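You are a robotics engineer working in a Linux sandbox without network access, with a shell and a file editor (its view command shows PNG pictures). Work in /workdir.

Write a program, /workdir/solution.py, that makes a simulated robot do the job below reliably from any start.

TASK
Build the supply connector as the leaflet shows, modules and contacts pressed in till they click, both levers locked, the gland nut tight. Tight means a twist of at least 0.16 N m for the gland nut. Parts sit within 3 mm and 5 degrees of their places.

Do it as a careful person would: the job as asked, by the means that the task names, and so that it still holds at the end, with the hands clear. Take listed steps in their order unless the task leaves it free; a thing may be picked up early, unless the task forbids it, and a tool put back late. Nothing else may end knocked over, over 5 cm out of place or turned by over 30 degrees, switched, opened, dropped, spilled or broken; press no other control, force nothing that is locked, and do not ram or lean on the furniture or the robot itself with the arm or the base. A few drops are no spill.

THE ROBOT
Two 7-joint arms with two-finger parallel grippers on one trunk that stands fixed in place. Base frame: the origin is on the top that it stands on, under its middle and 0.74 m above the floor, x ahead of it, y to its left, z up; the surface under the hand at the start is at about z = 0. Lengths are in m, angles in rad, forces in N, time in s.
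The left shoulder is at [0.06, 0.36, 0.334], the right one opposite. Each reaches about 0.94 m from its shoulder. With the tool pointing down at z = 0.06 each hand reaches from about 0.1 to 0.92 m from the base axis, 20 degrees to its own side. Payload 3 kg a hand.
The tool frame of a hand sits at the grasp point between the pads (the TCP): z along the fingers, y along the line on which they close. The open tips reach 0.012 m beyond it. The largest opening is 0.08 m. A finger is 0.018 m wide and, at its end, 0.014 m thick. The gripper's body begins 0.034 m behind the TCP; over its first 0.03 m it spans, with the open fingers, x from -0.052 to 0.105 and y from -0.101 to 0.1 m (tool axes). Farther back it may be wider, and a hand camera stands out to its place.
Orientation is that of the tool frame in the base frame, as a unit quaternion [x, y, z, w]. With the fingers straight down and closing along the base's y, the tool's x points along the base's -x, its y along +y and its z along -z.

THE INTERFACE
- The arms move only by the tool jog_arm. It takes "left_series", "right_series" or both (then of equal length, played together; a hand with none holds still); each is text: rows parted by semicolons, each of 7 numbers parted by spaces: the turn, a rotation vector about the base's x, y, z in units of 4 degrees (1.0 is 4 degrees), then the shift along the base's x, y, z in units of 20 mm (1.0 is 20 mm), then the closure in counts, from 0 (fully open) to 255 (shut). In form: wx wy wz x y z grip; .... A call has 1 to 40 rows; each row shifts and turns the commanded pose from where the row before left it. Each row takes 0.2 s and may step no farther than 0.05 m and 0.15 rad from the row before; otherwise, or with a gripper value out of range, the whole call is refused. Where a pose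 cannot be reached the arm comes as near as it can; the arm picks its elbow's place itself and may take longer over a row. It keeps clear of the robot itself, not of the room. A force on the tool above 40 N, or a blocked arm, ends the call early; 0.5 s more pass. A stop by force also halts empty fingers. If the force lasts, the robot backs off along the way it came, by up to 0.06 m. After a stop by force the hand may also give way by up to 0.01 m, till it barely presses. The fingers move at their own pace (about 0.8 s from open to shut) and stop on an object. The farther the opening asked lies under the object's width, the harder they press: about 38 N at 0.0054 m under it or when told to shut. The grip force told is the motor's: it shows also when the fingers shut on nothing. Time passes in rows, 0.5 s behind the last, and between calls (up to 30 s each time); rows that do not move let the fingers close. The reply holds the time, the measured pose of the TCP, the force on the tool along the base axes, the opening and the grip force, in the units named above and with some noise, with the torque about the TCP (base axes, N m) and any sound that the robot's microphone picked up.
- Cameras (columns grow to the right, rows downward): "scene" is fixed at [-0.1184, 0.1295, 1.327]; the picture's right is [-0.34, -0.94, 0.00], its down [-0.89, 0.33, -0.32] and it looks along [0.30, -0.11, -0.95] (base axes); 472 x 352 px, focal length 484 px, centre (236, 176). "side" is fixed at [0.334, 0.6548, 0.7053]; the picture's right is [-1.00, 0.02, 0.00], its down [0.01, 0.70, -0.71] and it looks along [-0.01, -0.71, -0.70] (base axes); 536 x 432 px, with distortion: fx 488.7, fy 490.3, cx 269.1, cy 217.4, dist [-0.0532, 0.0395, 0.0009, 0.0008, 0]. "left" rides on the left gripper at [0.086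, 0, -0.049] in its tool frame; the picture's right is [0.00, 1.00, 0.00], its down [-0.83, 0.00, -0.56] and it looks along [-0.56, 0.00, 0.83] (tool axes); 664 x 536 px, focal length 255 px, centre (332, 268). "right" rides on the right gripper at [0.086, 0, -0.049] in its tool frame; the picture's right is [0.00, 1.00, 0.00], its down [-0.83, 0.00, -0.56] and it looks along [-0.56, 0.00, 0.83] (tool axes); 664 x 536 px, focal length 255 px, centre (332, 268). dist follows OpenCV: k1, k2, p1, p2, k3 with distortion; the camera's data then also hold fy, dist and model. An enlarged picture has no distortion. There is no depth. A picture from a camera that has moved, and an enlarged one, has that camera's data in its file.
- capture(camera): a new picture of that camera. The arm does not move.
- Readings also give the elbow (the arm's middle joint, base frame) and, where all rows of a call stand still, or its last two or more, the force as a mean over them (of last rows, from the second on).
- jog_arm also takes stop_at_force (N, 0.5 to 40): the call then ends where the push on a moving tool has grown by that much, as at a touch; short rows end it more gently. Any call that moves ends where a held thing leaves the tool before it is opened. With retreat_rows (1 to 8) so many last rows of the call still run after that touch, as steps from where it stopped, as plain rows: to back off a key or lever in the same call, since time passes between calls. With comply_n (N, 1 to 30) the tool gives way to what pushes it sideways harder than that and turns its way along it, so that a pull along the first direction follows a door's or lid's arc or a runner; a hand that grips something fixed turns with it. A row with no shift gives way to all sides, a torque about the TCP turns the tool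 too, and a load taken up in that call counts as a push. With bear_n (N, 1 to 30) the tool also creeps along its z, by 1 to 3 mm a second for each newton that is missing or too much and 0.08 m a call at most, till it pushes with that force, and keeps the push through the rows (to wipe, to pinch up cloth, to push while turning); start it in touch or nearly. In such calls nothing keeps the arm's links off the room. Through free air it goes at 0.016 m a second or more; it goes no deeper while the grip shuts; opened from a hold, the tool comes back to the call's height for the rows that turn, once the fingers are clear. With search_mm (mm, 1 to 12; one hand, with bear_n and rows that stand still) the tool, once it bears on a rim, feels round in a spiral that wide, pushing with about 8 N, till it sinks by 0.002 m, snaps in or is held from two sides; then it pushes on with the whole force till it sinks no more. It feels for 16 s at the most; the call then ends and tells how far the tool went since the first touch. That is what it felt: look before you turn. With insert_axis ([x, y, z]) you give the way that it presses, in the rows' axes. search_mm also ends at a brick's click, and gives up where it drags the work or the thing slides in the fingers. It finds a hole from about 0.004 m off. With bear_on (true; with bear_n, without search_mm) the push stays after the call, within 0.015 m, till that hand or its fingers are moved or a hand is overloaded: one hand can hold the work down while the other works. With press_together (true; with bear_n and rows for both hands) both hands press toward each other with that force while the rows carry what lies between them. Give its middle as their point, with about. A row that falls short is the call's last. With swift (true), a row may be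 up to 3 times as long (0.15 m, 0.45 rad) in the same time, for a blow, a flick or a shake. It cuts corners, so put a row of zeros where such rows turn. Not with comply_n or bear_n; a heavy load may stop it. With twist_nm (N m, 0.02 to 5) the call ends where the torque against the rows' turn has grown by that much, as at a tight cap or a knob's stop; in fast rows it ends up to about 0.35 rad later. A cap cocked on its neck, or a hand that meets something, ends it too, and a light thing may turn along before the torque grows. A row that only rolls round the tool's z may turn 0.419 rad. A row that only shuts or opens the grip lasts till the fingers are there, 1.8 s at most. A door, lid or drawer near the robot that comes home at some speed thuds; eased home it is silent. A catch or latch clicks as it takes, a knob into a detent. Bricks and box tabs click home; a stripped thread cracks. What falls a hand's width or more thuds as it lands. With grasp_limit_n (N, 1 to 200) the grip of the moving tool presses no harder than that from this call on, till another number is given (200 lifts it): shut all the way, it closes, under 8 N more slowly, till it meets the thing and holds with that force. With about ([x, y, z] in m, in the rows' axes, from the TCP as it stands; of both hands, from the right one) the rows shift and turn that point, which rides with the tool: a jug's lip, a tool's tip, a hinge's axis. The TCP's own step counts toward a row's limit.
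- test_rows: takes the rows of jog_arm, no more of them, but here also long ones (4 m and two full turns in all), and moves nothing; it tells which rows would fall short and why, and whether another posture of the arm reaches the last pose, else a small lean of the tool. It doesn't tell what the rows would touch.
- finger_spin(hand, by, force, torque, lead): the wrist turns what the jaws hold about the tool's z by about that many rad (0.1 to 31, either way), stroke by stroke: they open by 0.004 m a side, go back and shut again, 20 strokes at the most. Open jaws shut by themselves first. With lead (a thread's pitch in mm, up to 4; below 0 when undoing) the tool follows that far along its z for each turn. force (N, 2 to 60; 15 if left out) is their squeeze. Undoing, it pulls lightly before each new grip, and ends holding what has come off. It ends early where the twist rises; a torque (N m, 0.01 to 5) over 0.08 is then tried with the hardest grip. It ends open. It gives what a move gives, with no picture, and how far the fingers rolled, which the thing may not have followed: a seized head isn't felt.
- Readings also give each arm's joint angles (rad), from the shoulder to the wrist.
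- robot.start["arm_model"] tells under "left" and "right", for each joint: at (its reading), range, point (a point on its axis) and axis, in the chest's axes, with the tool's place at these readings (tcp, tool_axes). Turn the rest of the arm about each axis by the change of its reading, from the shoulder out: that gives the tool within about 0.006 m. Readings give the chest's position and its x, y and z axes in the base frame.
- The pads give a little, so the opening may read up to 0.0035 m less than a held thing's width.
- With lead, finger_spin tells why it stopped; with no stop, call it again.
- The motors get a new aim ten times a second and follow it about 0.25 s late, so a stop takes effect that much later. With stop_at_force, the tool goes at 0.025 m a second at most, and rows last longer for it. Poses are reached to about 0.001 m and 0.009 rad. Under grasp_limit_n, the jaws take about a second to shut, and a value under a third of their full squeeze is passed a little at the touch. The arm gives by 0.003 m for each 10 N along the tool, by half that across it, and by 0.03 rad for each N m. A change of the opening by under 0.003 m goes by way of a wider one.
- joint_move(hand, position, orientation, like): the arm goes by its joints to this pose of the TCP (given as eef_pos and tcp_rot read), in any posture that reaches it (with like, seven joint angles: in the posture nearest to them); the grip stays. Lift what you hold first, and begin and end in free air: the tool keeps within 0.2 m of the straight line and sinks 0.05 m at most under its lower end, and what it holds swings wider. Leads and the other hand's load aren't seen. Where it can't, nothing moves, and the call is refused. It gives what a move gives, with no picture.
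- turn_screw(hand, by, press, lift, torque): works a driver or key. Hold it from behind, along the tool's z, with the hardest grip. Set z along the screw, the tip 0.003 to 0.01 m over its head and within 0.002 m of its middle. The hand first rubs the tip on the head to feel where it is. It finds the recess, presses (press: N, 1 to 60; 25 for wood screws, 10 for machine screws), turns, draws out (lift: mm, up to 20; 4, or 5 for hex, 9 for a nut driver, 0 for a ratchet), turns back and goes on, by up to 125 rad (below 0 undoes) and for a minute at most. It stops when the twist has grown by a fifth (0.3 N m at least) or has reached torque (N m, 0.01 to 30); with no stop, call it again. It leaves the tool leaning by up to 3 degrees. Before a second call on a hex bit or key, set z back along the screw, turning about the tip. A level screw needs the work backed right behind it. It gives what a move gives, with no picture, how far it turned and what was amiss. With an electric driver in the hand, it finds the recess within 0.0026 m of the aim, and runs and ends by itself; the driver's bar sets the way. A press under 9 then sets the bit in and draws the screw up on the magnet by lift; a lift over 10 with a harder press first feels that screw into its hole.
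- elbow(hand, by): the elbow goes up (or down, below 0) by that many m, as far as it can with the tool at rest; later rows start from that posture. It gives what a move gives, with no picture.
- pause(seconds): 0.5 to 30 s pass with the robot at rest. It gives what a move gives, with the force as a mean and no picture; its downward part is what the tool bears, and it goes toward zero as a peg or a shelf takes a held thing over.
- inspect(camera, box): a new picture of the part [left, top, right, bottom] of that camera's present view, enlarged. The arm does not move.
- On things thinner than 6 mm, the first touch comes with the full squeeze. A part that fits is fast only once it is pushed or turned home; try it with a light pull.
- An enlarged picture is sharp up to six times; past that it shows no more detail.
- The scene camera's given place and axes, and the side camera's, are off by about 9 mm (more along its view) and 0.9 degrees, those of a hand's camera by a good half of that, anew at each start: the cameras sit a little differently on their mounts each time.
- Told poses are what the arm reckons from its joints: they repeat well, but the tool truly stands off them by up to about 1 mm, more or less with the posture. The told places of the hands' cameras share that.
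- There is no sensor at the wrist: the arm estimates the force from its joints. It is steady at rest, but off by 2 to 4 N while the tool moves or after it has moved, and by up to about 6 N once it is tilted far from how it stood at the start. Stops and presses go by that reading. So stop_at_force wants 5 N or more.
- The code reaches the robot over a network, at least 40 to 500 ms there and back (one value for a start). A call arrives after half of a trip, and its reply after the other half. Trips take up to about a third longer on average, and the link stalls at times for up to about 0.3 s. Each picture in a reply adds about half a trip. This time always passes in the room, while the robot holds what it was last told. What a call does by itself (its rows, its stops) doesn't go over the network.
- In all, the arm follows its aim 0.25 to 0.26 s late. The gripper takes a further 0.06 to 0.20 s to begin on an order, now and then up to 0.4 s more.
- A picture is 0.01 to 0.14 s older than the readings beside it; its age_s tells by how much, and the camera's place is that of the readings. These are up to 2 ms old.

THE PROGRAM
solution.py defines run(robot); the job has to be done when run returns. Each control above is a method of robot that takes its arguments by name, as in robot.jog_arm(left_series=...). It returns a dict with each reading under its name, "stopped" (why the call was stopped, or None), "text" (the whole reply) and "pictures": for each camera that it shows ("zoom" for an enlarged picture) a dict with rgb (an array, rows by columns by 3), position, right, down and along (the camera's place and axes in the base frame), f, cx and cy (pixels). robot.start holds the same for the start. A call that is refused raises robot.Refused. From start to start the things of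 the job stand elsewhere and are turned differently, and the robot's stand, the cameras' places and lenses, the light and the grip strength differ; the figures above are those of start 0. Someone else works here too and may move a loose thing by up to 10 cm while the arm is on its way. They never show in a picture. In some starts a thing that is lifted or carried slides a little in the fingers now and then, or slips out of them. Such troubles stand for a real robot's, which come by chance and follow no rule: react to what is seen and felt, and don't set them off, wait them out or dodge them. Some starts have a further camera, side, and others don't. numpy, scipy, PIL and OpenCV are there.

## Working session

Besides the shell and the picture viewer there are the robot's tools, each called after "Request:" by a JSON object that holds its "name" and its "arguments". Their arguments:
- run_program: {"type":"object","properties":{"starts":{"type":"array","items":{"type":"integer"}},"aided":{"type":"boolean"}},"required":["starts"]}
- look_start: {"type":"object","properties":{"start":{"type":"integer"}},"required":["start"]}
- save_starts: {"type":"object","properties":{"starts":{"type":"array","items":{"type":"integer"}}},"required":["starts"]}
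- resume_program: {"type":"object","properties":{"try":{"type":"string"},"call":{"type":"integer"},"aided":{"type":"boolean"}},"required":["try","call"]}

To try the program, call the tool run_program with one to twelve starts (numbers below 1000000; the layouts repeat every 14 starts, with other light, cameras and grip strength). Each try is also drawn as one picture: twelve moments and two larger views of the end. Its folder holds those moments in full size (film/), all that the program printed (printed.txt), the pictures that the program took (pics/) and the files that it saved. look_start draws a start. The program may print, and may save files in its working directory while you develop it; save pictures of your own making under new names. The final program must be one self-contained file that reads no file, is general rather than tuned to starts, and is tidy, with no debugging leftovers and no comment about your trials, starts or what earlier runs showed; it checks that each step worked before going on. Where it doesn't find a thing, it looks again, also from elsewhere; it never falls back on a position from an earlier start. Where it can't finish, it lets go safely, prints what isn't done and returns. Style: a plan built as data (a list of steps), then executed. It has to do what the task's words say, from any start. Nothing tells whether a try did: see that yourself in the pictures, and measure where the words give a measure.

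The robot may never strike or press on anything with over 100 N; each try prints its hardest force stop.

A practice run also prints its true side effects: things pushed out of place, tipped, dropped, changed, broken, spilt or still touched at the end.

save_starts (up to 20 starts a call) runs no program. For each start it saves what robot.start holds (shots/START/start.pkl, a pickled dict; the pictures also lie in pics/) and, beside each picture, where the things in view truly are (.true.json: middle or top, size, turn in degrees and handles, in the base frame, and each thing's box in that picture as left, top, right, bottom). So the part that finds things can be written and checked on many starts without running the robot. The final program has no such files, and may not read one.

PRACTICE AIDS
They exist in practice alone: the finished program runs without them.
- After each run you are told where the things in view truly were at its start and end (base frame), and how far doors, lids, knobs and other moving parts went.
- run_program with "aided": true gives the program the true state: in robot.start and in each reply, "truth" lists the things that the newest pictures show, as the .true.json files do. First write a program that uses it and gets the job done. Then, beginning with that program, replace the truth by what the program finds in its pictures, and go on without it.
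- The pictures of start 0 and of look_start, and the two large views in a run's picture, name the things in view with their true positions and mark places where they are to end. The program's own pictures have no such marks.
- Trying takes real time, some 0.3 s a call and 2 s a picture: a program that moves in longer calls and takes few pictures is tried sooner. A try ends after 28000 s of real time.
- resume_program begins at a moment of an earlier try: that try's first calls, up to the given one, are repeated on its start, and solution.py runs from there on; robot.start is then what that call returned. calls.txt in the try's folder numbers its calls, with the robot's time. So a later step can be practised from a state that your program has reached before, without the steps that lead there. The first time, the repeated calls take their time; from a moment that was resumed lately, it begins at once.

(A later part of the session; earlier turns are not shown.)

```bash
cd /workdir; cat src/d_sight.py src/f_cell.py
```

```text
# ------------------------------------------------------------------- sight

class View:
    """A picture with the pose of its camera (axes: right, down, along) and what hides parts of it."""

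    def __init__(self, picture, mount=None, blinds=None):
        axes = np.array([picture[key] for key in ("right", "down", "along")], float).T
        self.told = Pose(picture["position"], Rotation.from_matrix(axes).as_matrix())
        self.pose = self.told * (mount or Pose())
        self.rgb = np.ascontiguousarray(picture["rgb"])
        self.f, self.centre = picture["f"], np.array([picture["cx"], picture["cy"]]) - 0.5
        self.size = np.array(self.rgb.shape[1::-1])
        self.blinds = blinds or Solids()
        self.levels = {}

    def project(self, points):
        local = (np.asarray(points) - self.pose.p) @ self.pose.R
        return local[..., :2] / np.maximum(local[..., 2:], 1e-3) * self.f + self.centre

    def rays(self, pixels):
        flat = (np.asarray(pixels, float) - self.centre) / self.f
        return np.concatenate([flat, np.ones_like(flat[..., :1])], -1) @ self.pose.R.T

    def holds(self, points, border=2):
        pixels = self.project(points)
        return ((pixels >= border) & (pixels < self.size - 1 - border)).all(-1)

    def pixel_size(self, point):
        return max((point - self.pose.p) @ self.pose.R[:, 2], 0.02) / self.f

    def sample(self, pixels, level=0):
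        """Colours at an array of pixels, from the picture shrunk to a half so many times."""
        if level not in self.levels:
            image = cv2.GaussianBlur(self.rgb, (0, 0), 0.6)
            for _ in range(level):
                image = cv2.pyrDown(image)
            self.levels[level] = image.astype(np.float32)
        if not pixels.size:
            return np.zeros(pixels.shape[:-1] + (3,))
        grid = (pixels.reshape(len(pixels), -1, 2) / 2 ** level).astype(np.float32)
        colours = cv2.remap(self.levels[level], grid, None, cv2.INTER_LINEAR, borderMode=cv2.BORDER_REPLICATE)
        return colours.reshape(pixels.shape[:-1] + (3,))


class Marks:
    """Short pieces of a shape's edges in one view, each with the picture's edges beside it.

    Offsets across a piece count in steps of `step` pixels. `slope` tells how far
    each piece moves when the shape shifts (three numbers) and turns about its middle (three more).
    """
    STEPS = 12
    FINEST = 0.18 * MM

    def __init__(self, view, shape, pose, others, reach):
        middle = pose(shape.middle)
        pixel = view.pixel_size(middle)
        least = max(1.0, self.FINEST / pixel)
        self.step = max(least, reach / pixel / (self.STEPS - 2))
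        self.coarseness = self.step / least
        lines = pose(shape.lines(pose.inv()(view.pose.p)))
        lengths = np.linalg.norm(np.diff(view.project(lines), axis=1)[:, 0], axis=1) * (
            ((lines - view.pose.p) @ view.pose.R[:, 2]).min(1) > 0.01)
        piece = np.clip(shape.radius / pixel / 8, 4 * self.step, 12 * self.step)
        counts = np.minimum(np.ceil(lengths / piece), 60).astype(int)
        self.line = np.repeat(np.arange(len(lines)), counts)
        share = (np.arange(counts.sum()) - (np.cumsum(counts) - counts)[self.line] + 0.5) / counts[self.line]
        span = (lines[:, 1] - lines[:, 0])[self.line]
        points = lines[self.line, 0] + span * share[:, None]
        screens = shape.solids.placed(pose) + (others + view.blinds).near_line(view.pose.p, middle, shape.radius)
        seen = view.holds(points, 3 * self.step)
        self.total = max(len(points), 1)
        seen[seen] = ~screens.hide(points[seen] + unit(view.pose.p - points[seen]) * 1.5 * MM, view.pose.p)
        self.line, self.points, span = self.line[seen], points[seen], (span / counts[self.line, None])[seen]
        self.pixels = view.project(self.points)
        along = view.project(self.points + span / 2) - view.project(self.points - span / 2)
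        self.weight = np.minimum(np.linalg.norm(along, axis=1) / piece, 1)
        self.across = unit(along)[:, ::-1] * [1, -1]
        local = (self.points - view.pose.p) @ view.pose.R
        outward = np.c_[self.across, -(self.across * local[:, :2]).sum(1) / local[:, 2]]
        push = outward * view.f / self.step / local[:, 2:] @ view.pose.R.T
        self.slope = np.c_[push, np.cross(self.points - middle, push)]
        self.strength, self.offset = self.edges_beside(view, along)

    def edges_beside(self, view, along):
        """Strength (0 to 1) and exact offset of the edge at each step across each piece."""
        offsets = np.arange(-self.STEPS - 2, self.STEPS + 3)
        grid = (self.pixels[:, None, None] + np.linspace(-0.4, 0.4, 7)[:, None, None] * along[:, None, None]
                + offsets[:, None] * self.step * self.across[:, None, None])
        colours = view.sample(grid, int(np.log2(self.step) + 0.3))
        change = (colours[:, :, 2:] - colours[:, :, :-2]) / (colours[:, :, 1:-1].mean((1, 3), keepdims=True) + 40)
        contrast = np.linalg.norm(change.mean(1), axis=2)
        doubt = np.linalg.norm(change.std(1), axis=2)[:, 1:-1] + 0.02
        before, peak, after = contrast[:, :-2], contrast[:, 1:-1], contrast[:, 2:]
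        strength = (peak > before) * (peak >= after) * peak ** 2 / (peak ** 2 + (1.5 * doubt) ** 2)
        shift = 0.5 * (after - before) / np.maximum(2 * peak - before - after, 1e-6)
        return strength, offsets[2:-2] + np.clip(shift, -0.5, 0.5)


class Match:
    """The marks of several views as functions of a few common unknowns, each of the order of one."""

    def __init__(self, marks, freedoms):
        self.slope = np.concatenate([m.slope @ freedom for m, freedom in zip(marks, freedoms)])
        self.strength, self.offset, self.weight = (
            np.concatenate([getattr(m, key) for m in marks]) for key in ("strength", "offset", "weight"))

    def nearness(self, moved, blur):
        return self.strength * np.exp(-0.5 * ((self.offset - moved[:, None]) / blur) ** 2)

    def support(self, values, blur=0.8):
        """For each mark, how well an edge of the picture lies on it (0 to 1)."""
        return self.nearness(self.slope @ values, blur).max(1)

    def search(self, count):
        """Some of many values spread over the whole range that suit the pictures best."""
        steps = np.arange(-Marks.STEPS - 1, Marks.STEPS + 1.1, 0.5)
        table = np.stack([self.nearness(np.full(len(self.weight), s), 1.0).max(1) for s in steps], 1)
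        table = (table * self.weight[:, None]).astype(np.float32)
        values = np.random.default_rng(0).uniform(-1, 1, (1000 * self.slope.shape[1], self.slope.shape[1]))
        values[0] = 0
        columns = np.clip(values @ self.slope.T * 2 + len(steps) / 2, 0, len(steps) - 1).astype(int)
        scores = table[np.arange(len(table)), columns].sum(1)
        return values[np.argsort(-scores)[:count]]

    def refine(self, values, blurs=(1.5, 1.2, 1.0, 0.8, 0.7, 0.7)):
        for blur in blurs:
            near = self.nearness(self.slope @ values, blur) ** 2
            aim = (near * self.offset).sum(1) / (near.sum(1) + 1e-12)
            weight = self.weight * near.sum(1) / (near.sum(1) + 0.05) / blur ** 2
            normal = self.slope.T @ (self.slope * weight[:, None]) + np.eye(len(values))
            values = np.linalg.solve(normal, self.slope.T @ (weight * aim))
        return values

    def best(self, count):
        """The best values that differ from each other, at most so many."""
        found = sorted(map(self.refine, self.search(4 * count)), key=lambda values: -self.support(values) @ self.weight)
        kept = []
        for values in found:
            if all(np.abs(self.slope @ (values - other)).mean() > 0.5 for other in kept):
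                kept.append(values)
        return kept[:count]


def freedom(shifts=(), turns=()):
    """The ways in which a part may be off: shifts and turns as vectors, each as long as its range."""
    return np.array([[*shift, 0, 0, 0] for shift in shifts] + [[0, 0, 0, *axis] for axis in turns]).T


def on_the_level(reach, yaw):
    return freedom([X * reach, Y * reach], [Z * yaw])


def moved(pose, shape, twist):
    return pose.turned(twist[3:], pose(shape.middle)).shifted(twist[:3])


@dataclass
class Fit:
    pose: Pose
    share: float        # of the edges that should show, how much does
    amount: float       # how many pieces of edge should show

    def evidence(self):
        """How many more pieces of edge show than would by chance."""
        return (self.share - 0.3) * self.amount


def fit_shape(views, shape, pose, ways, others=Solids(), finest=0.0, guesses=1):
    """Moves a shape in the given ways until its edges lie on those of the pictures, from coarse to fine."""
    reach = 1.2 * np.linalg.norm(np.r_[ways[:3], ways[3:] * shape.radius], axis=0).max()
    marks = [Marks(view, shape, pose, others, reach) for view in views]
    if sum(m.weight.sum() for m in marks) < 2:
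        return Fit(pose, 0.0, 0.0)
    match = Match(marks, [ways] * len(marks))
    coarseness = max(m.coarseness for m in marks)
    if guesses:
        fits = [fit_shape(views, shape, moved(pose, shape, ways @ values), ways / 3, others, finest, int(coarseness > 3))
                for values in match.best(guesses)]
        return max(fits, key=lambda fit: fit.share)
    values = match.refine(np.zeros(ways.shape[1]))
    pose = moved(pose, shape, ways @ values)
    if coarseness > 1 and reach > finest:
        return fit_shape(views, shape, pose, ways / 3, others, finest, 0)
    return Fit(pose, match.support(values) @ match.weight / match.weight.sum(), match.weight.sum())


def any_way(reach, angle):
    return freedom(np.eye(3) * reach, np.eye(3) * angle)


def fit_mount(views, poses, points):
    """How a camera sits on its hand and where a level thing stands, from where it seems to be in some views."""
    seen = [view.project(pose(points)) for view, pose in zip(views, poses)]
    spread = np.r_[4 * MM, 4 * MM, 8 * MM, [0.5 * DEG] * 3, 0.02, 0.02, 0.15 * MM, 0.1]

    def unpacked(values):
        shift, angles, place, yaw = np.split(values * spread, (3, 6, 9))
        heading = np.arctan2(*poses[0].R[1::-1, 0])
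        return Pose(shift, turn(angles)), Pose(poses[0].p * [1, 1, 0] + place, rot(Z, heading + yaw[0]))

    def errors(values):
        mount, pose = unpacked(values)
        for view in views:
            view.pose = view.told * mount
        return np.concatenate([values] + [(view.project(pose(points)) - pixels).ravel()
                                          * view.pixel_size(pose.p) / (0.3 * MM) for view, pixels in zip(views, seen)])

    values = least_squares(errors, np.zeros(len(spread))).x
    return *unpacked(values), np.abs(errors(values)[len(spread):]).max() * 0.3 * MM


# ---------------------------------------------------- the robot in its cell

WIDEST = 0.08
REST_POSTURE = np.array([0.0, -0.45, 0.0, 1.6, 0.0, 1.0, 0.0])
PAD_MIDDLE = 3.5 * MM
FINGER_TIP = 12.5 * MM
CLEAR_SIGHT = rot(Y, -16 * DEG) @ Z     # from the camera through the part of its picture that the fingers leave free


@dataclass
class Thing:
    name: str
    kind: str
    pose: Pose
    fitted: bool = False
    jammed: bool = False    # it stands askew in its seat and has to come out again
    width: float = 0.0      # between the fingers, as it was last taken
    squash: float = 1.0     # the share of its width that the fingers leave a soft thing

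    @property
    def shape(self):
        shape = SHAPES.get(self.name, SHAPES[self.kind])
        return shape.narrowed(self.squash) if self.squash < 1 else shape

    @property
    def gives(self):
        """Whether it squashes in the grip that it was last taken in."""
        return self.kind == "gasket" and self.width > 0.02

    @property
    def middle(self):
        return self.pose(self.shape.middle)

    def solids(self):
        return self.shape.solids.placed(self.pose)


def finger_solids(opening):
    half = opening / 2 / MM
    solids = block(21, 101, (-130, -34))
    for side in (-1, 1):
        solids += block(9.5, sorted((side * (half + 0.3), side * (half + 15.5))), (-8, 13))
        solids += block(11, sorted((side * (half + 4), side * (half + 26))), (-34, -6))
    return solids


class Cell:
    """The robot, what it has last been told, and what is known of the things around it."""

    def __init__(self, robot):
        self.robot, self.now, self.tools, self.clicks = robot, {}, {}, 0
        self.note(robot.start)
        self.things = {}
        self.last_seen = None       # where the part that was lost last has been
        self.searching = True
        self.tries = 0      # how often the present step has failed
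        self.mounts = {hand: Pose() for hand in HANDS}
        self.aims = {hand: self.tool(hand) for hand in HANDS}
        self.openings = {hand: WIDEST for hand in HANDS}
        self.loads = {hand: None for hand in HANDS}     # a thing and its pose in the tool's axes

    # readings

    def note(self, reply):
        self.now = {**self.now, "stopped": None, "text": "", **reply}
        self.clicks += sum("heard" in line and ("snap" in line or "click" in line) for line in self.now["text"].splitlines())
        for hand in HANDS:
            if f"{hand}_eef_pos" in reply:
                self.tools[hand] = Pose(reply[f"{hand}_eef_pos"], Rotation.from_quat(reply[f"{hand}_tcp_rot"]).as_matrix())
        return self.now

    def ask(self, control, **arguments):
        return self.note(getattr(self.robot, control)(**arguments))

    def tool(self, hand):
        return self.tools[hand]

    def joints(self, hand):
        return np.array(self.now[f"{hand}_joint angles"])

    def opening(self, hand):
        return self.now[f"{hand}_opening"]

    def force(self, hand):
        return np.array(self.now[f"{hand}_contact_force"])

    # what is where

    @property
    def housing(self):
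        return self.things["housing"].pose

    def set_housing(self, pose):
        self.things["housing"] = Thing("housing", "housing", pose, True)
        self.things.update({name: Thing(name, "lever", pose * lever_pose(name, 0), True) for name in LEVERS})

    def solids(self, without=()):
        """The things on the bench, but for some and those in the hands."""
        skipped = [*without, *(load[0] for load in self.loads.values() if load)]
        return Solids(item for thing in self.things.values() if not any(thing is other for other in skipped)
                      for item in thing.solids().items)

    def lose(self, thing, why):
        """Gives up what was known of a part's place."""
        for hand, load in self.loads.items():
            if load and load[0] is thing:
                thing.pose, self.loads[hand] = self.tool(hand) * load[1], None
        self.last_seen = thing.middle
        del self.things[thing.name]
        raise Lost(f"the {thing.name} {why}")

    def mind_load(self, hand, stopped):
        if self.loads[hand] and stopped:
            self.ask("pause", seconds=0.8)
        if self.loads[hand] and self.opening(hand) < min(4 * MM, self.loads[hand][0].width / 4):
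            self.lose(self.loads[hand][0], "slipped out of the fingers")

    def room(self):
        """The bench top, the limits of the work place, and room for whatever has not been seen yet."""
        solids = block(2000, 2000, (-500, 0))
        if "housing" in self.things:
            limits = block((520, 1500), 2000, (0, 2000)) + block(2000, (-1500, -585), (0, 2000))
            solids += limits.placed(self.housing)
        if "leaflet" not in self.things:
            solids += block((450, 1000), 1000, (0, 270))
        if self.searching:
            solids += block((-100, 1000), 1000, (0, 90))
        return solids

    def space(self, hand, without=(), other_at_rest=False):
        other = HANDS[1 - HANDS.index(hand)]
        other_arm = arm_spheres(link_frames(other, REST_POSTURE if other_at_rest else self.joints(other)))
        load = None
        if self.loads[hand]:
            thing, held = self.loads[hand]
            load = np.c_[held(thing.shape.skin), np.zeros(len(thing.shape.skin))]
        return Space(hand, self.room() + self.solids(without), other_arm, max(self.opening(hand), 0), load)

    # moves

    def jog(self, hand, poses, speed=0.12, opening=None, rest=0, **options):
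        """Straight moves through some poses; returns why the robot stopped short, if it did."""
        if opening is not None:
            self.openings[hand] = opening
        grip = round(255 * (1 - np.clip(self.openings[hand] / WIDEST, 0, 1)))
        path = [self.aims[hand], *stages([self.aims[hand], *poses], 0.2 * speed, min(0.14, 2 * speed))]
        path += path[-1:] * rest
        rows = [" ".join(f"{number:.5f}" for number in (*turn_of(b.R @ a.R.T) / (4 * DEG), *(b.p - a.p) / 0.02))
                + f" {grip}" for a, b in zip(path, path[1:])]
        for first in range(0, len(rows), 40):
            reply = self.ask("jog_arm", **{f"{hand}_series": ";".join(rows[first:first + 40])}, **options)
            self.aims[hand] = path[min(first + 40, len(rows))]
            stopped = reply["stopped"] or ("out of reach" in reply["text"] and "out of reach")
            if stopped or "bear_n" in options:
                self.aims[hand] = self.tool(hand)
            self.mind_load(hand, stopped)
            if stopped:
                return stopped
        return None

    def settle(self, hand, pose, speed=0.08, within=0.5 * MM):
        """Goes to a pose in free air and takes out what friction in the joints leaves of the way."""
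        aim = pose
        for _ in range(3):
            stopped = self.jog(hand, [aim], speed, rest=3)
            if stopped:
                raise Trouble(f"the {hand} hand was stopped: {stopped}")
            miss = pose.p - self.tool(hand).p
            if np.linalg.norm(miss[:2]) < within:
                return
            aim = aim.shifted(0.5 * miss)

    def set_fingers(self, hand, opening, **options):
        self.jog(hand, [], opening=opening, rest=1, **options)
        return self.opening(hand)

    def go(self, hand, goals):
        """Takes an arm by its joints to one of some postures (the best first), low and clear of everything."""
        space = self.space(hand)
        for headroom, tries in ((0.06, 30), (0.15, 60), (0.35, 250)):
            path = find_path(space, self.joints(hand), goals[:4], headroom, tries)
            if path:
                break
        else:
            raise Trouble(f"no free way for the {hand} arm")
        for a, b in zip([self.joints(hand), *path], path):
            for q in gentle_legs(hand, a, b):
                self.swing(hand, q)

    def swing(self, hand, q, splits=3):
        """One joint move; where the robot finds no way for it, two shorter ones."""
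        pose = Pose(*tool_frames(hand, q))
        try:
            self.ask("joint_move", hand=hand, position=pose.p.tolist(), like=q.tolist(),
                     orientation=Rotation.from_matrix(pose.R).as_quat().tolist())
        except self.robot.Refused as refusal:
            if not splits:
                raise Trouble(f"the {hand} arm cannot go there: {refusal}") from None
            self.swing(hand, (self.joints(hand) + q) / 2, splits - 1)
            self.swing(hand, q, splits - 1)
            return
        stopped = self.now["stopped"]
        self.aims[hand] = self.tool(hand) if stopped else pose
        self.mind_load(hand, stopped)
        if stopped:
            raise Trouble(f"the {hand} arm was stopped: {stopped}")

    def rest(self, hand):
        if travel(self.joints(hand), REST_POSTURE) > 0.3:
            self.go(hand, REST_POSTURE[None])

    def take_turn(self, hand):
        """Gets the other arm out of the way."""
        self.rest(HANDS[1 - HANDS.index(hand)])

    def ranked(self, hand, q, slack, start=None):
        """Postures and their costs, the handiest first."""
        cost = travel(q, self.joints(hand) if start is None else start) + 2 * (1 - slack / ROOMY) ** 2
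        return q[np.argsort(cost)], np.sort(cost)

    # pictures

    def blinds(self, hand):
        """The parts of the robot that may stand in a camera's way."""
        blinds = finger_solids(self.opening(hand)).placed(self.tool(hand)) + FEET + STAND
        for side in HANDS:
            centres = arm_spheres(link_frames(side, self.joints(side)))
            blinds += Solids((Pose(centre), np.full(3, radius), True)
                             for centre, radius, link in zip(centres, LINK_RADII, LINK_OF) if link < 5 or side != hand)
        return blinds

    def lens(self, hand):
        """The whole view of a hand's camera as it stands, to reckon with; its picture is not a new one."""
        camera = self.tool(hand) * CAMERA
        place = dict(zip(("right", "down", "along"), camera.R.T), position=camera.p)
        return View({**self.robot.start["pictures"][hand], **place}, self.mounts[hand], self.blinds(hand))

    def look(self, hand, points=None):
        """A new picture from a hand's camera, enlarged so that some points fill it."""
        lens = self.lens(hand)
        if points is None:
            picture = self.ask("capture", camera=hand)["pictures"][hand]
        else:
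            pixels = np.clip(lens.project(np.reshape(points, (-1, 3))), 0, lens.size)
            half = lens.size / 2 * np.clip((np.ptp(pixels, axis=0) / lens.size).max(), 1 / 6, 1)
            middle = np.clip((pixels.min(0) + pixels.max(0)) / 2, half, lens.size - half)
            box = [int(round(side)) for side in (*(middle - half), *(middle + half))]
            picture = self.ask("inspect", camera=hand, box=box)["pictures"]["zoom"]
        view = View(picture, self.mounts[hand], lens.blinds)
        self.tools[hand] = view.told * CAMERA.inv()
        return view

    def go_and_see(self, hand, point, eyes, yaws=np.arange(-120, 121, 40) * DEG):
        """Puts a camera at the handiest of some places, looking past the fingers at a point."""
        self.take_turn(hand)
        space, best = self.space(hand), None
        screens = self.solids() + FEET + STAND
        for eye in eyes:
            if screens.hide((point + unit(eye - point) * 0.035)[None], eye)[0]:
                continue
            for yaw in yaws:
                sight = pointing_down(yaw) @ CLEAR_SIGHT
                R = turn(unit(np.cross(sight, point - eye)) * angle_between(sight, point - eye)) @ pointing_down(yaw)
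                tool = Pose(eye - R @ CAMERA.p, R)
                if space.tool_slack(tool.p, tool.R) > 0.012:
                    q, cost = self.ranked(hand, *space.postures_along([tool]))
                    if len(q) and (best is None or cost[0] < best[0]):
                        best = cost[0], q
        if best is None:
            raise Trouble(f"the {hand} camera cannot get there")
        self.go(hand, best[1])


def eyes_round(point, distance, bearings, slants):
    """Places at a distance from a point, at some bearings and slanting from the vertical (in degrees)."""
    return [point + rot(Z, bearing * DEG) @ rot(Y, slant * DEG) @ Z * distance for bearing in bearings for slant in slants]
```

```bash
cd /workdir; cat src/g_survey.py src/z_plan.py
```

```text
# ------------------------------------------------------------------ survey

@dataclass
class Sort:
    """What there is of one kind on the bench."""
    names: tuple
    reach: float = 0.0      # how far from its middle the thing that bears it may be
    tumbles: tuple = ()     # how it may lie, if it doesn't stand
    needed: bool = True


ON_FACE, ON_SIDE, UPSIDE_DOWN = rot(X, 90 * DEG), rot(Y, 90 * DEG), rot(Y, 180 * DEG)
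SORTS = {
    "tray": Sort(("tray",), needed=False),
    "hood": Sort(("hood",), 0.04, (ON_SIDE,)),
    "frame": Sort(("frame",), 0.04, (ON_SIDE, UPSIDE_DOWN)),
    "gasket": Sort(("gasket",), 0.06),
    "rest": Sort(("rest",), 0.02, needed=False),
    "rack": Sort(("rack",), needed=False),
    "module": Sort(MODULES, 0.006, (ON_FACE, ON_SIDE)),
    "nut": Sort(("nut",), 0.006, (ON_SIDE, UPSIDE_DOWN)),
    "plug": Sort(("plug",), 0.004, (ON_FACE,)),
    "contact": Sort(("first contact", "second contact"), 0.004, tuple(rot(X, np.array([90, 30, 60, 150, 180]) * DEG))),
}
SUPPORTS = ("housing", "tray", "rack", "rest")
REST_HEIGHT = 10 * MM
# Logarithms of red over green, blue over green and brightness, each less the bench's own.
TINTS = {"beige module": (0, 0.07, 0.05), "blue module": (-0.45, 0.57, -0.35), "black module": (-0.05, 0.23, -1.23),
         "green module": (-0.61, -0.17, -0.46), "orange module": (0.43, -0.51, -0.37), "white module": (-0.03, 0.17, 0.21)}
SURE, WORTH_A_LOOK, PROVEN = 0.86, 0.58, 0.47


@dataclass
class Sighting:
    pose: Pose
    score: float
    views: list


def missing(cell):
    return [name for sort in SORTS.values() for name in sort.names if sort.needed and name not in cell.things]


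def hands_for(point):
    return HANDS if point[1] > 0 else HANDS[::-1]


def take_station(cell, point, eyes):
    """Brings one of the cameras to one of some places; tells which, or None."""
    for hand in hands_for(point):
        try:
            cell.go_and_see(hand, point, eyes)
            return hand
        except Trouble:
            continue
    return None


def find_housing(cell):
    shape = SHAPES["housing"]
    for y, bearing in ((0.01, 45), (-0.1, -45), (0.15, 180), (-0.25, 180)):
        point = np.array([0.27, y, 0])
        hand = take_station(cell, point, eyes_round(point, 0.45, bearing + np.array([-45, 0, 45]), (10, 20)))
        if hand:
            fit = spot_fixture([cell.look(hand)], shape, (0.1, -0.45), (0.45, 0.45), (-0.012, 0, 0.012), 3 * MM)
            DEBUG("housing", show(fit.pose), fit.share)
            if fit.share > 0.45:
                cell.set_housing(Pose(fit.pose.p * [1, 1, 0], fit.pose.R))
                return
    raise Trouble("the housing is not to be seen")


def housing_in(view, housing, others):
    """Where the housing seems to be in a close view from a camera that is not yet calibrated."""
    middle, ways = housing.pose.p[:2], freedom(np.eye(3) * 7 * MM, [Z * 2 * DEG])
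    fits = [spot_fixture([view], housing.shape, middle - 0.04, middle + 0.04, height + np.array([-3, 0, 3]) * MM, 3 * MM)
            for height in np.array([-15, -6, 3, 12]) * MM]
    fits = [fit_shape([view], housing.shape, fit.pose, ways, others, 2 * MM, 2) for fit in fits]
    fits = [fit_shape([view], housing.shape, fit.pose, any_way(3 * MM, 1.5 * DEG), others) for fit in fits]
    return max(fits, key=lambda fit: fit.share).pose


def calibrate(cell, hand):
    """Finds how a camera sits on its hand from four looks at the housing."""
    housing, side = cell.things["housing"], 1 if hand == "right" else -1
    others, views, poses = cell.solids([housing]), [], []
    for yaw, y in ((-60, -0.06), (-50, 0.06), (50, 0.06), (60, -0.06)):
        yaw, point = side * (yaw + 7 * cell.tries), housing.pose([0, side * y, 0.03])
        cell.go_and_see(hand, point, eyes_round(point, 0.21, 180 + yaw + np.array([-20, 0, 20]), (20, 30)),
                        (yaw + np.array([-20, 0, 20])) * DEG)
        views.append(cell.look(hand, housing.pose(cuboid(70, 145, (0, 50)))))
        poses.append(housing_in(views[-1], housing, others))
    mount, pose, error = fit_mount(views, poses, np.r_[outline(40, 100, 8)[:, 0], outline(23, 77, 48)[:, 0]])
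    DEBUG("calib", hand, mount.p * 1e3, turn_of(mount.R) / DEG, show(pose), error * 1e3)
    if error > 1.2 * MM:
        raise Trouble(f"the looks of the {hand} camera at the housing do not agree")
    cell.mounts[hand] = mount
    cell.set_housing(Pose(pose.p * [1, 1, 0], pose.R))


def scan(cell, stations, distance, slants, low, high, tile):
    """Enlarged pictures of the tiles of a patch, from stations that are each a point and a bearing from it."""
    counts = np.ceil(np.subtract(high, low) / tile - 0.1).astype(int)
    size = np.subtract(high, low) / counts
    grid = np.array(list(product(np.linspace(-0.02, 1.02, 7), repeat=2)))
    tiles = [np.concatenate([np.c_[low + (grid + index) * size, np.full(len(grid), z)] for z in (0, 0.04)])
             for index in np.ndindex(*counts)]
    views = []
    for point, bearing in stations:
        hand = take_station(cell, point, eyes_round(point, distance, bearing + np.array([-20, 0, 20]), slants))
        if hand:
            lens = cell.lens(hand)
            for points in tiles:
                seen = in_sight(lens, points, Solids()) & (unit(lens.pose.p - points)[:, 2] > 0.6)
                if seen.mean() > 0.5:
                    views.append(cell.look(hand, points[seen]))
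            if "leaflet" not in cell.things and np.cos(bearing * DEG) < 0:
                views.append(cell.look(hand))
    return views


def search_bench(cell, _, bearings):
    middle = cell.housing.p
    low, high = np.array([-0.035, middle[1] - 0.58]), np.array([middle[0] + 0.29, middle[1] + 0.58])
    stations = [(middle + Y * y, bearings[k]) for side in (-1, 1)
                for y, k in ((0.14 * side, 0), (0.14 * side, 1), (0.42 * side, 1), (0.42 * side, 0))]
    views = scan(cell, stations, 0.42, (15, 23), low, high, 0.29)
    if "leaflet" not in cell.things:
        fit = spot_fixture(views, SHAPES["leaflet"], (0.48, middle[1] - 0.4), (0.75, middle[1] + 0.4), (0,), 4 * MM)
        DEBUG("leaflet", show(fit.pose), fit.share)
        if fit.share > 0.3:
            cell.things["leaflet"] = Thing("leaflet", "leaflet", Pose(fit.pose.p * [1, 1, 0], fit.pose.R), True)
    take_stock(cell, views, low, high)


def search_round(cell, point, bearings, tile=0.3):
    point = point * [1, 1, 0]
    low, high = point[:2] - 0.15, point[:2] + 0.15
    take_stock(cell, scan(cell, [(point, bearing) for bearing in bearings], 0.3, (18, 28), low, high, tile), low, high)


def search(cell, near=None):
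    """Looks for the parts whose places aren't known, first round a point if there is one, and ever more widely."""
    rounds = [(search_round, (180, 90, 0, -90))] * (near is not None) + [
        (search_bench, (180, 0)), (search_round, (135, 45, -45, -135), 0.15), (search_bench, (120, -60))]
    cell.searching = True
    for look, *manner in rounds:
        if missing(cell):
            look(cell, cell.housing.p if near is None else near, *manner)
    cell.searching = False


def take_stock(cell, views, low, high):
    """Finds the missing things in some views of a patch: first on open ground, then among the other things."""
    for thing in list(cell.things.values()):
        if not thing.fitted and has_gone(cell, thing, views):
            del cell.things[thing.name]
    close_ups = []
    for anywhere in (False, True):
        edge_map, forgotten = EdgeMap(views, low, high), []
        for kind, sort in SORTS.items():
            lacking = sum(name not in cell.things for name in sort.names)
            if not lacking or not missing(cell) or (anywhere and not sort.needed):
                continue
            if not anywhere and sort.reach < 0.01:
                edge_map.forget(clutter(cell, forgotten))
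            found = detect(cell, edge_map, views, kind, lacking, anywhere, close_ups)
            for name, sighting in christened(cell, kind, found):
                cell.things[name] = Thing(name, kind, right_way_round(cell, name, kind, sighting))
                DEBUG("FOUND", name, show(cell.things[name].pose), "%.2f" % sighting.score, anywhere)
        if not missing(cell):
            return


def has_gone(cell, thing, views):
    others = cell.solids([thing])
    views = views_of(views, thing.shape, thing.pose, others)
    return len(views) > 2 and weigh(views, thing.shape, thing.pose, on_the_level(2 * MM, 2 * DEG), others).share < 0.3


def clutter(cell, done):
    """Solids round the things whose edges could be taken for a small part's, but for those already done."""
    solids = Solids()
    for thing in cell.things.values():
        if thing.name == "housing" and thing.name not in done:
            solids += (block(29, 82.6, (0, 47)) + block((-54, -33), 66, (0, 10))).placed(thing.pose)
        elif thing.name not in (*done, "tray", "rack"):
            solids += thing.solids()
    done[:] = cell.things
    return solids


def detect(cell, edge_map, views, kind, count, anywhere, close_ups):
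    """Up to so many sightings of a kind. Those that are doubtful or don't stand upright get a closer look."""
    sort, shape, solids = SORTS[kind], SHAPES[kind], cell.solids()
    loose = [thing for thing in cell.things.values() if thing.kind not in SUPPORTS and not thing.fitted]
    floors = edge_map.floors(cell.solids(loose), sum((thing.solids() for thing in loose), FEET + STAND), sort.reach,
                             0.125 if anywhere else 0.013 * sort.needed)
    if kind == "gasket" and 0 in floors:
        floors[REST_HEIGHT] = floors[0]
    ways = on_the_level(3 * MM, min(10 * DEG, 4 * MM / shape.radius))

    def sightings(attitude, number, handicap):
        for score, pose in edge_map.candidates(shape, attitude, floors, number):
            best = views_of(views, shape, pose, solids)
            fit = weigh(best, shape, pose, ways, solids)
            if solids.distance(fit.pose(shape.skin), 0.01).min() > -4 * MM:
                yield Sighting(fit.pose, score + fit.share - handicap, best)

    def apart(sighting, others):
        return all(shape.solids.placed(other.pose).distance(sighting.pose(shape.skin)).min() > MM for other in others)

    ranking = list(sightings(np.eye(3), count + 2, 0))
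    if sum(sighting.score > SURE for sighting in ranking) < count:
        ranking += [sighting for attitude in sort.tumbles for sighting in sightings(attitude, 4, 0.08)]
    found, most = [], len(close_ups) + count + 3
    for sighting in sorted(ranking, key=lambda sighting: -sighting.score):
        if len(found) == count or sighting.score < WORTH_A_LOOK or not apart(sighting, found):
            continue
        DEBUG("  cand", kind, show(sighting.pose), "%.2f" % sighting.score)
        if sighting.score > (SURE if sort.needed else 0.75) and sighting.pose.R[2, 2] > 0.99 and not anywhere:
            found.append(sighting)
        elif sort.needed:
            middle = sighting.pose(shape.middle)
            closer = [views for point, size, views in close_ups if np.linalg.norm(point - middle) + shape.radius < size]
            if not closer and len(close_ups) < most:
                closer = [close_views(cell, shape, sighting.pose)]
                close_ups.append((middle, shape.radius + 0.012, closer[0]))
            found += [better for better in (examine(views, shape, sighting.pose, solids) for views in closer[:1])
                      if better.score > PROVEN and apart(better, found)]
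    return found


def look_alikes(shape, pose):
    """A pose and those in which the same box holds the shape another way round."""
    centre = Pose(shape.middle * Z)
    axes = [X] if shape.symmetry != 1 else [X, Y, Z]
    return [pose] + [pose * centre * Pose(R=rot(axis, np.pi)) * centre.inv() for axis in axes]


def close_views(cell, shape, pose):
    """Close pictures of a thing from three sides; if it lies, two of them show its ends."""
    point, views = pose(shape.middle), []
    lying = abs(pose.R[2, 2]) < 0.9
    bearings = np.arctan2(pose.R[1, 2], pose.R[0, 2]) / DEG + np.array([0, 90, 180]) if lying else (180, 60, -60)
    for bearing in bearings:
        for spread, slants in (((-15, 0, 15), (46,)), ((-40, -20, 0, 20, 40), (25, 36)))[not lying:]:
            hand = take_station(cell, point, eyes_round(point, 0.23 + shape.radius, np.add(bearing, spread), slants))
            if hand:
                views.append(cell.look(hand, point + CORNERS * (shape.radius + 0.012) * [1, 1, 0.5]))
                break
    return views


def examine(views, shape, pose, solids):
    """Fits a thing, which may also lie askew, to some close pictures."""
    point = pose(shape.middle)
    starts = look_alikes(shape, pose) if shape is not SHAPES["module"] else [pose]
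    spin = min(15 * DEG, 6 * MM / shape.radius)
    level = [weigh(views, shape, start, freedom(np.diag([4, 4, 2]) * MM, [Z * spin]), solids) for start in starts]
    starts = [fit.pose.turned(tip * spin, point) for fit in level for tip in (0 * X, X, -X, Y, -Y)]
    askew = [weigh(views, shape, start, any_way(4 * MM, spin), solids) for start in starts]
    level, askew = (max(fits, key=Fit.evidence) for fits in (level, askew))
    fit = askew if askew.share > level.share + 0.05 else level
    DEBUG("    examined", len(views), "level", show(level.pose), "%.2f" % level.share, "askew", show(askew.pose), "%.2f" % askew.share, int(fit.amount))
    return Sighting(fit.pose, fit.share, views)


def christened(cell, kind, sightings):
    """Pairs of a name and a sighting; modules are told apart by colour and by their holes."""
    if kind != "module" or not sightings:
        return zip((name for name in SORTS[kind].names if name not in cell.things), sightings)
    names = [name for name in MODULES if name not in cell.things or not cell.things[name].fitted]
    solids, costs = cell.solids(), []
    for sighting in sightings:
        points = sighting.pose(np.array(list(product(np.linspace(-15, 15, 9), (-9, -5, 0, 5, 9), np.arange(0, 37, 4)))) * MM)
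        ring = polygon(70, 0, 60, sighting.pose.p[:2] / MM)[:, 0]
        ring = ring[(solids + FEET + STAND).distance(ring) > 6 * MM]
        top = points[points[:, 2] > points[:, 2].max() - 1.5 * MM]
        red, green, blue = colour_at(sighting.views, top, solids) - colour_at(sighting.views, ring, solids)
        tint = np.array([red - green, blue - green, (red + green + blue) / 3])
        costs.append([np.linalg.norm((tint - TINTS[name]) * [1, 1, 0.4]) + 0.1 * (name in cell.things)
                      - 0.5 * max(fit.share for fit in ways_round(cell, SHAPES[name], sighting)) for name in names])
        DEBUG("  tint", tint.round(2), np.round(costs[-1], 2))
    return [(names[column], sightings[row]) for row, column in zip(*linear_sum_assignment(costs))]


def ways_round(cell, shape, sighting):
    ways = on_the_level(2 * MM, min(3 * DEG, 2 * MM / shape.radius))
    return [weigh(sighting.views, shape, pose, ways, cell.solids()) for pose in look_alikes(shape, sighting.pose)]


def right_way_round(cell, name, kind, sighting):
    """The pose of a sighted thing once a module's holes and the frame's red key have been heeded."""
    if kind not in ("module", "frame"):
        return sighting.pose
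    shape = SHAPES.get(name, SHAPES[kind])
    if kind == "frame":
        ways = on_the_level(9 * MM, 2 * DEG)
        fits = [weigh(sighting.views, shape, pose, ways, cell.solids()) for pose in look_alikes(shape, sighting.pose)]
        key = np.array(list(product((-15, -10, -5), (67.5, 70), (0, 9, 18)))) * MM
        bonuses = [min(colour_at(sighting.views, fit.pose(key), shape.solids.placed(fit.pose)) @ [1, -1, 0], 0.5) for fit in fits]
    else:
        fits, bonuses = ways_round(cell, shape, sighting), (0, 0)
    merits = [fit.evidence() / max(fits[0].amount, 1) + bonus + 0.12 * (fit.pose.R[2, 2] > 0.9) for fit, bonus in zip(fits, bonuses)]
    DEBUG("  round", name, np.round(merits, 2), np.round(bonuses, 2))
    return fits[int(np.argmax(merits))].pose


# ---------------------------------------------------------------- the plan

@dataclass
class Step:
    title: str
    action: object
    arguments: tuple = ()
    tries: int = 7


def raise_hands(cell):
    for hand in HANDS:
        rise(cell, hand, max(0.36 - cell.tool(hand).p[2], 0))


def survey(cell):
    search(cell)
    if missing(cell):
        print("Not seen so far:", ", ".join(missing(cell)))


NUT_SEAT = Pose(Z * 72.4 * MM)
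PLAN = [
    Step("raising the hands", raise_hands),
    Step("finding the housing", find_housing, tries=2),
    *[Step(f"calibrating the {hand} camera", calibrate, (hand,), 4) for hand in HANDS],
    Step("finding the parts", survey, tries=2),
    Step("the frame in the housing", fit_part, ("frame", "housing", Pose(Z * 40 * MM))),
    *[Step(f"the {name} in the frame", fit_part, (name, "frame", Pose([0, (2.5 - k) * POCKET_PITCH, 3 * MM])))
      for k, name in enumerate(MODULES)],
    *[Step(f"the {name} in the black module", fit_part, (name, "black module", Pose([side * HOLE_OFFSET, 0, 20 * MM])))
      for name, side in zip(SORTS["contact"].names, (1, -1))],
    Step("the gasket on the housing", fit_part, ("gasket", "housing", Pose(Z * 36 * MM))),
    Step("the hood on the housing", fit_part, ("hood", "housing", Pose(Z * 42 * MM))),
    *[Step(f"locking the {name}", lock_lever, (name,), 6) for name in LEVERS],
    Step("the plug in the hood", fit_part, ("plug", "hood", Pose(Z * 66 * MM))),
    Step("the nut on the hood", fit_part, ("nut", "hood", NUT_SEAT)),
    Step("tightening the nut", tighten_nut, (NUT_SEAT, 68 * MM, 0.3), 4),
]


def recover(cell):
    """After a failed try: lifts the hands clear and puts down what they hold."""
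    for hand in HANDS:
        for _ in range(3):
            try:
                if cell.tool(hand).p[2] < 0.19:
                    rise(cell, hand, min(0.19 - cell.tool(hand).p[2], 0.05))
                if cell.loads[hand]:
                    put_down(cell, hand)
                break
            except (Trouble, cell.robot.Refused) as trouble:
                print(f"While clearing the {hand} hand: {trouble}")
        if cell.loads[hand]:
            set_down_blindly(cell, hand)


def set_down_blindly(cell, hand):
    """Lowers the held part until it touches whatever is under it, and lets it go."""
    thing = cell.loads[hand][0]
    try:
        cell.jog(hand, [cell.tool(hand).shifted(-Z * cell.tool(hand).p[2])], 0.025, stop_at_force=6)
        let_go(cell, hand)
        cell.lose(thing, "was set down out of place")
    except Lost as lost:
        print(lost)


def carry_out(cell, step):
    for cell.tries in range(step.tries):
        DEBUG("=====", step.title, cell.tries, checkpoint(cell, step))
        try:
            step.action(cell, *step.arguments)
            return True
        except (Trouble, cell.robot.Refused) as trouble:
            print(f"Trouble with {step.title}: {trouble}")
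            recover(cell)
    return False


def withdraw(cell):
    for hand in HANDS:
        try:
            cell.rest(hand)
        except Trouble as trouble:
            print(f"The {hand} arm stays where it is: {trouble}")


def execute(cell, plan):
    for number, step in enumerate(plan):
        if not carry_out(cell, step):
            print("Not done:", "; ".join(left.title for left in plan[number:]))
            break
    else:
        print("The connector is built.")
    withdraw(cell)


def run(robot):
    execute(Cell(robot), PLAN)
```

```bash
cd /workdir; W=200 w/log.sh 040_start62 | head -90; ls runs/040_start62 | head; cat w/log.sh; cat w/dbg.py
```

```text
===== raising the hands 0 step 0 cpu 0
===== finding the housing 0 step 1 cpu 0
housing [ 262.41 -181.15    2.92] yaw 0.43 tilt 0.00 0.5752024932681905
===== calibrating the left camera 0 step 2 cpu 1
calib left [-3.7476 -3.0769  6.0254] [ 0.3917 -0.1422  0.4915] [ 254.65 -180.3     0.1 ] yaw 0.04 tilt 0.00 1.0042916209295787
===== calibrating the right camera 0 step 3 cpu 6
calib right [ 1.495  -0.0266 -3.76  ] [ 0.0029 -0.3479 -0.3921] [ 254.26 -179.92   -0.15] yaw -0.03 tilt 0.00 0.7345224471449793
===== finding the parts 0 step 4 cpu 12
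leaflet [510.15 -93.83   2.71] yaw -3.25 tilt 0.00 0.41371645210250096
    examined 3 level [390.51  83.6    9.44] yaw -64.68 tilt 90.00 0.57 askew [390.49  83.61   9.36] yaw -64.69 tilt 89.74 0.58 322
===== the frame in the housing 0 step 5 cpu 53
pick frame ('left', '[ 0.   0.  23.5] yaw 90.00 tilt 180.00', 55, np.float64(1.2), Nudge(skew=0.0, offset=0.0, leeway=0.0))
loose frame [413.62 -80.89   0.38] yaw -32.39 tilt 0.00 moved [-0.1 -0.5  0.4] 0.74 287
gripped 37.6 [ 0.0815 -0.1106  0.3209]
held frame moved [ 0.2 -0.3 -0.1] [-0.4  0.1  0. ] 0.67 309
held frame moved [-0. -0.  0.] [0.  0.1 0. ] 0.69 296
host housing [ 254.26 -180.79    0.44] yaw -0.06 tilt 0.00 moved [ 0.  -0.9  0.4] 0.59 222
held frame moved [ 0.  0. -0.] [-0.  0. -0.] 0.67 296
host housing [ 253.95 -180.69    0.66] yaw -0.05 tilt 0.00 moved [-0.3 -0.8  0.7] 0.59 251
in [ 0.1 -0.7 -0. ] [0.2 1.4 6. ] lift 0.0
push 8 [ 0.1 -0.7 -0.1] [ 0.6  0.4 10. ] 0
host housing [ 254.47 -180.92    0.31] yaw -0.01 tilt 0.00 moved [ 0.2 -1.   0.3] 0.60 446
seated frame [ 254.25 -181.7    40.26] yaw 0.01 tilt 0.00 [-0.2 -0.8 -0. ] 0.70 269 clicks 0
===== the beige module in the frame 0 step 6 cpu 66
pick beige module ('left', '[ 0.   0.  30.5] yaw 90.00 tilt 180.00', 46, np.float64(1.3), Nudge(skew=0.0, offset=0.0, leeway=0.0))
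loose beige module [373.41  19.49   0.49] yaw -18.72 tilt 0.00 moved [-0.4 -0.9  0.5] 0.41 168
gripped 29.3 [-0.0087  0.0078 -0.0916]
held beige module moved [ 1.1 -0.4 -0.7] [-0.3 -0.9  0.5] 0.53 164
held beige module moved [ 0.2 -0.  -0. ] [ 0.1  0.3 -0.1] 0.53 162
host frame [ 253.96 -181.53   40.52] yaw -0.12 tilt 0.00 moved [-0.3 -1.6  0.5] 0.67 145
held beige module moved [ 0.1 -0.  -0.1] [-0.  -0.   0.2] 0.54 163
host frame [ 253.57 -181.17   41.13] yaw -0.35 tilt 0.00 moved [-0.7 -1.3  1.1] 0.59 106
in [ 0.2 -0.4 11.9] [0.8 0.7 1.9] lift 0.0
search [-0.4  2.3  0.2] [0.2 0.6 4.7] .98, 0.31, 1.05]
right_torque: [0.28, 0.01, 0.29]
right_opening: 0.0802
right_grasp_force: 0.1
right_joint angles: [0.0, -0.452, 0.0, 1.602, 0.0, 0.998, 0.0]
right_elbow: [-0.0038, -0.36, 0.6539]
chest position: [0.0001, -0.0001, 0.334]
chest axes: [[1.0, 0.0, 0.0], [0.0, 1.0, 0.0], [0.0, 0.0, 1.0]]
push 22 [-0.4  1.7  0.1] [0.5 0.4 5. ] 0
push 29 [-0.2  1.5 -0.1] [0.5 0.  4.8] 0
host frame [ 253.76 -180.47   40.24] yaw -0.04 tilt 0.00 moved [-0.5 -0.6  0.2] 0.66 207
seated beige module [ 253.41 -128.02   44.02] yaw -0.09 tilt 0.00 [-0.4  1.   0.8] 0.49 148 clicks 0
host frame [ 254.03 -179.6    40.1 ] yaw -0.03 tilt 0.00 moved [-0.2  0.3  0.1] 0.74 250
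push 22 [ 0.3 -1.  -0.3] [ 0.  -1.6  2.8] 0
push 29 [ 0.5 -2.1 -0.2] [ 0.5 -0.7  2.3] 0
pressed -0.2 [ 0.5 -0.7  2.3] 0
host frame [ 254.08 -180.14   40.27] yaw -0.03 tilt 0.00 moved [-0.2 -0.2  0.3] 0.78 106
seated beige module [ 254.22 -128.75   46.12] yaw -0.06 tilt 0.00 [ 0.1 -0.1  2.8] 0.40 149 clicks 0
Trouble with the beige module in the frame: the beige module does not go home
===== the beige module in the frame 1 step 6 cpu 69
host frame [ 254.2  -180.     40.04] yaw -0.06 tilt 0.00 moved [-0.1 -0.1  0. ] 0.73 252
push 22 [ 0.8 -0.9  0.1] [-0.2 -0.8  4. ] 0
push 29 [ 1.1 -1.5 -0.2] [-0.5  0.3  4.7] 0
pressed -0.2 [-0.5  0.3  4.7] 0
host frame [ 254.36 -180.88   40.34] yaw -0.09 tilt 0.00 moved [ 0.1 -1.   0.3] 0.80 98
seated beige module [ 254.49 -128.76   46.55] yaw 0.07 tilt 0.00 [0.  0.6 3.2] 0.40 149 clicks 0
Trouble with the beige module in the frame: the beige module does not go home
===== the beige module in the frame 2 step 6 cpu 69
host frame [ 254.39 -181.16   40.69] yaw -0.04 tilt 0.00 moved [ 0.1 -1.2  0.7] 0.74 241
push 22 [ 0.5 -1.1 -0.7] [-0.4 -1.1  3.9] 0
push 29 [ 0.6 -2.1 -0.8] [-0.8 -0.2  6.9] 0
pressed -0.8 [-0.8 -0.2  6.9] 0
host frame [ 254.36 -181.3    40.26] yaw -0.07 tilt 0.00 moved [ 0.1 -1.4  0.3] 0.75 99
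seated beige module [ 254.75 -130.48   44.37] yaw 0.02 tilt 0.00 [ 0.3 -0.7  1.1] 0.42 165 clicks 0
===== the blue module in the frame 0 step 7 cpu 70
pick blue module ('left', '[ 0.   -7.97 29.47] yaw 90.00 tilt 135.00', 46, np.float64(6.6), Nudge(skew=0.0, offset=0.0, leeway=0.0))
loose blue module [ 70.17 -49.52   0.5 ] yaw 101.38 tilt 0.00 moved [ 0.5 -0.3  0.5] 0.81 139
gripped 29.3 [ 0.4096 -0.1527  0.3289]
held blue module moved [-0.2 -0.6 -0.9] [ 0.  -0.  -0.3] 0.65 146
held blue module moved [ 0.3 -0.1 -0.2] [ 0.3 -0.   0.3] 0.58 153
host frame [ 254.51 -181.16   39.9 ] yaw -0.16 tilt 0.00 moved [ 0.2 -1.2 -0.1] 0.68 209
held blue module moved [-0.3  0.   0.3] [-0.1  0.1 -0.1] 0.64 154
host frame [ 254.49 -180.5    41.12] yaw -0.06 tilt 0.00 moved [ 0.2 -0.6  1.1] 0.68 209
held blue module moved [-0.1  0.   0. ] [-0.1 -0.1 -0.1] 0.64 154
host frame [ 254.72 -181.06   40.41] yaw -0.09 tilt 0.00 moved [ 0.5 -1.1  0.4] 0.63 209
in [ 0.5 -0.2 13.3] [1.1 1.1 3. ] lift 2.3
search [-0.6  0.6 13.2] [3.1 0.  3.8] 65, -0.58, 1.22]
right_torque: [0.35, 0.01, 0.41]
right_opening: 0.0802
right_grasp_force: 0.0
right_joint angles: [0.0, -0.452, 0.0, 1.602, 0.0, 0.998, 0.0]
right_elbow: [-0.0038, -0.36, 0.6539]
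chest position: [0.0001, -0.0001, 0.334]
chest axes: [[1.0, 0.0, 0.0], [0.0, 1.0, 0.0], [0.0, 0.0, 1.0]]
held blue module moved [ 0.1  0.  -0. ] [-0.1  0.  -0.1] 0.62 154
host frame [ 254.05 -179.86   41.1 ] yaw -0.15 tilt 0.00 moved [-0.2  0.1  1.1] 0.70 211
held blue module moved [-0. -0. -0.] [ 0.1 -0.   0.1] 0.63 154
calls.log
calls.txt
film
film.png
pics
printed.txt
s0_0.pkl
s1_0.pkl
s2_0.pkl
s3_0.pkl
#!/bin/bash
# log.sh RUN [from-pattern]: the program's own lines
f=$(ls -d /workdir/runs/$1* | tail -1)/calls.log
sed -n "/${2:-.}/,\$p" $f | grep -v '^[0-9]\|^     view\|^STATE\|^  cand\|^  tint\|^  round\|^FOUND' | cut -c1-${W:-190}
import cv2, numpy as np, json, glob, pickle
from lib import *
def overlay(view, items, others=None, gamma=0.7, zoom=1):
    g=(255*(view.rgb[...,::-1]/255.)**gamma).astype(np.uint8)
    g=cv2.resize(g,None,fx=zoom,fy=zoom,interpolation=cv2.INTER_CUBIC) if zoom!=1 else g.copy()
    for shape,pose in items:
        m=Marks(view,shape,pose,others or Solids(),0)
        sup=Match([m],[np.eye(6)]).support(np.zeros(6)) if len(m.weight) else []
        for p,a,s in zip(m.pixels,m.across,sup):
            t=a[::-1]*[1,-1]*2; p=(p+.5)*zoom-.5
            cv2.line(g,tuple(np.round((p-t)*16).astype(int)),tuple(np.round((p+t)*16).astype(int)),(0,int(255*min(1,s*1.5)),int(255*min(1,2*(1-s)))),1,cv2.LINE_AA,4)
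    return g
def grid(ims,cols=3,scale=1.0,out='/workdir/w/v.png'):
    ims=[cv2.resize(i,None,fx=scale,fy=scale,interpolation=cv2.INTER_AREA) if scale!=1 else i for i in ims]
    h=max(i.shape[0] for i in ims); w=max(i.shape[1] for i in ims)
    ims=[cv2.copyMakeBorder(i,0,h-i.shape[0],0,w-i.shape[1],0) for i in ims]
    while len(ims)%cols: ims.append(ims[0]*0)
    cv2.imwrite(out,np.vstack([np.hstack(ims[i:i+cols]) for i in range(0,len(ims),cols)]))
def label(im,t,at=(4,14)):
    cv2.putText(im,t,at,0,.5,(0,0,0),3); cv2.putText(im,t,at,0,.5,(0,255,255),1); return im
def old(n):
    import meas
    c=meas.L(n); R=c['R']
    return View(dict(position=c['t'],right=R[:,0],down=R[:,1],along=R[:,2],f=c['f'],cx=c['cx'],cy=c['cy'],rgb=c['rgb']))
def show(P): return '%s yaw %.2f tilt %.2f'%(np.round(P.p*1e3,2),np.arctan2(P.R[1,0],P.R[0,0])/DEG,np.arccos(np.clip(P.R[2,2],-1,1))/DEG)
def run_dir(r): return sorted(glob.glob(f'/workdir/runs/{r}*'))[-1] if not str(r).startswith('/') else r
def load(r,n,mount=None):
    d=pickle.load(open(f'{run_dir(r)}/v{n:03d}.pkl','rb'))
    v=View({**d['pic'],'rgb':cv2.imdecode(d['png'],1)},mount[d['hand']] if mount else Pose(*d['mount']),Solids((Pose(p,R),h,r_) for p,R,h,r_ in d['blinds']))
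    v.d=d; v.hand=d['hand']; v.id=n; v.tool=Pose(*d['tool']); v.things={k:Thing(k,a,Pose(p,R),f) for k,(a,p,R,f) in d['things'].items()}
    return v
def count(r): return len(glob.glob(run_dir(r)+'/v*.pkl'))
np.set_printoptions(precision=4,suppress=True,linewidth=200)
def mounts(r): return {h:Pose(*m) for h,m in pickle.load(open('/workdir/w/mounts.pkl','rb'))[run_dir(r)].items()}
def rect(v,P,ur,vr,s=0.2,step=10,gamma=.7):
    "plane z=0 of pose P; u along P.x, v along P.y; mm"
    u,w=np.meshgrid(np.arange(*ur,s),np.arange(*vr,s)); px=v.project(P(np.stack([u,w,0*u],-1)*MM)).astype(np.float32)
    g=cv2.remap(np.ascontiguousarray(v.rgb[...,::-1]),px,None,cv2.INTER_CUBIC); g=(255*(g/255.)**gamma).astype(np.uint8); o=g.copy()
    for a in range(-1000,1000,step):
        x=int(round((a-ur[0])/s)); y=int(round((a-vr[0])/s)); cv2.line(o,(x,0),(x,len(g)),(0,255,255)); cv2.line(o,(0,y),(g.shape[1],y),(0,255,255))
    g=cv2.addWeighted(g,.8,o,.2,0)
    for a in range(-1000,1000,step):
        x=int(round((a-ur[0])/s)); y=int(round((a-vr[0])/s)); cv2.putText(g,str(a),(x+1,10),0,.33,(0,255,255)); cv2.putText(g,str(a),(0,y-1),0,.33,(0,255,255))
    return g
```

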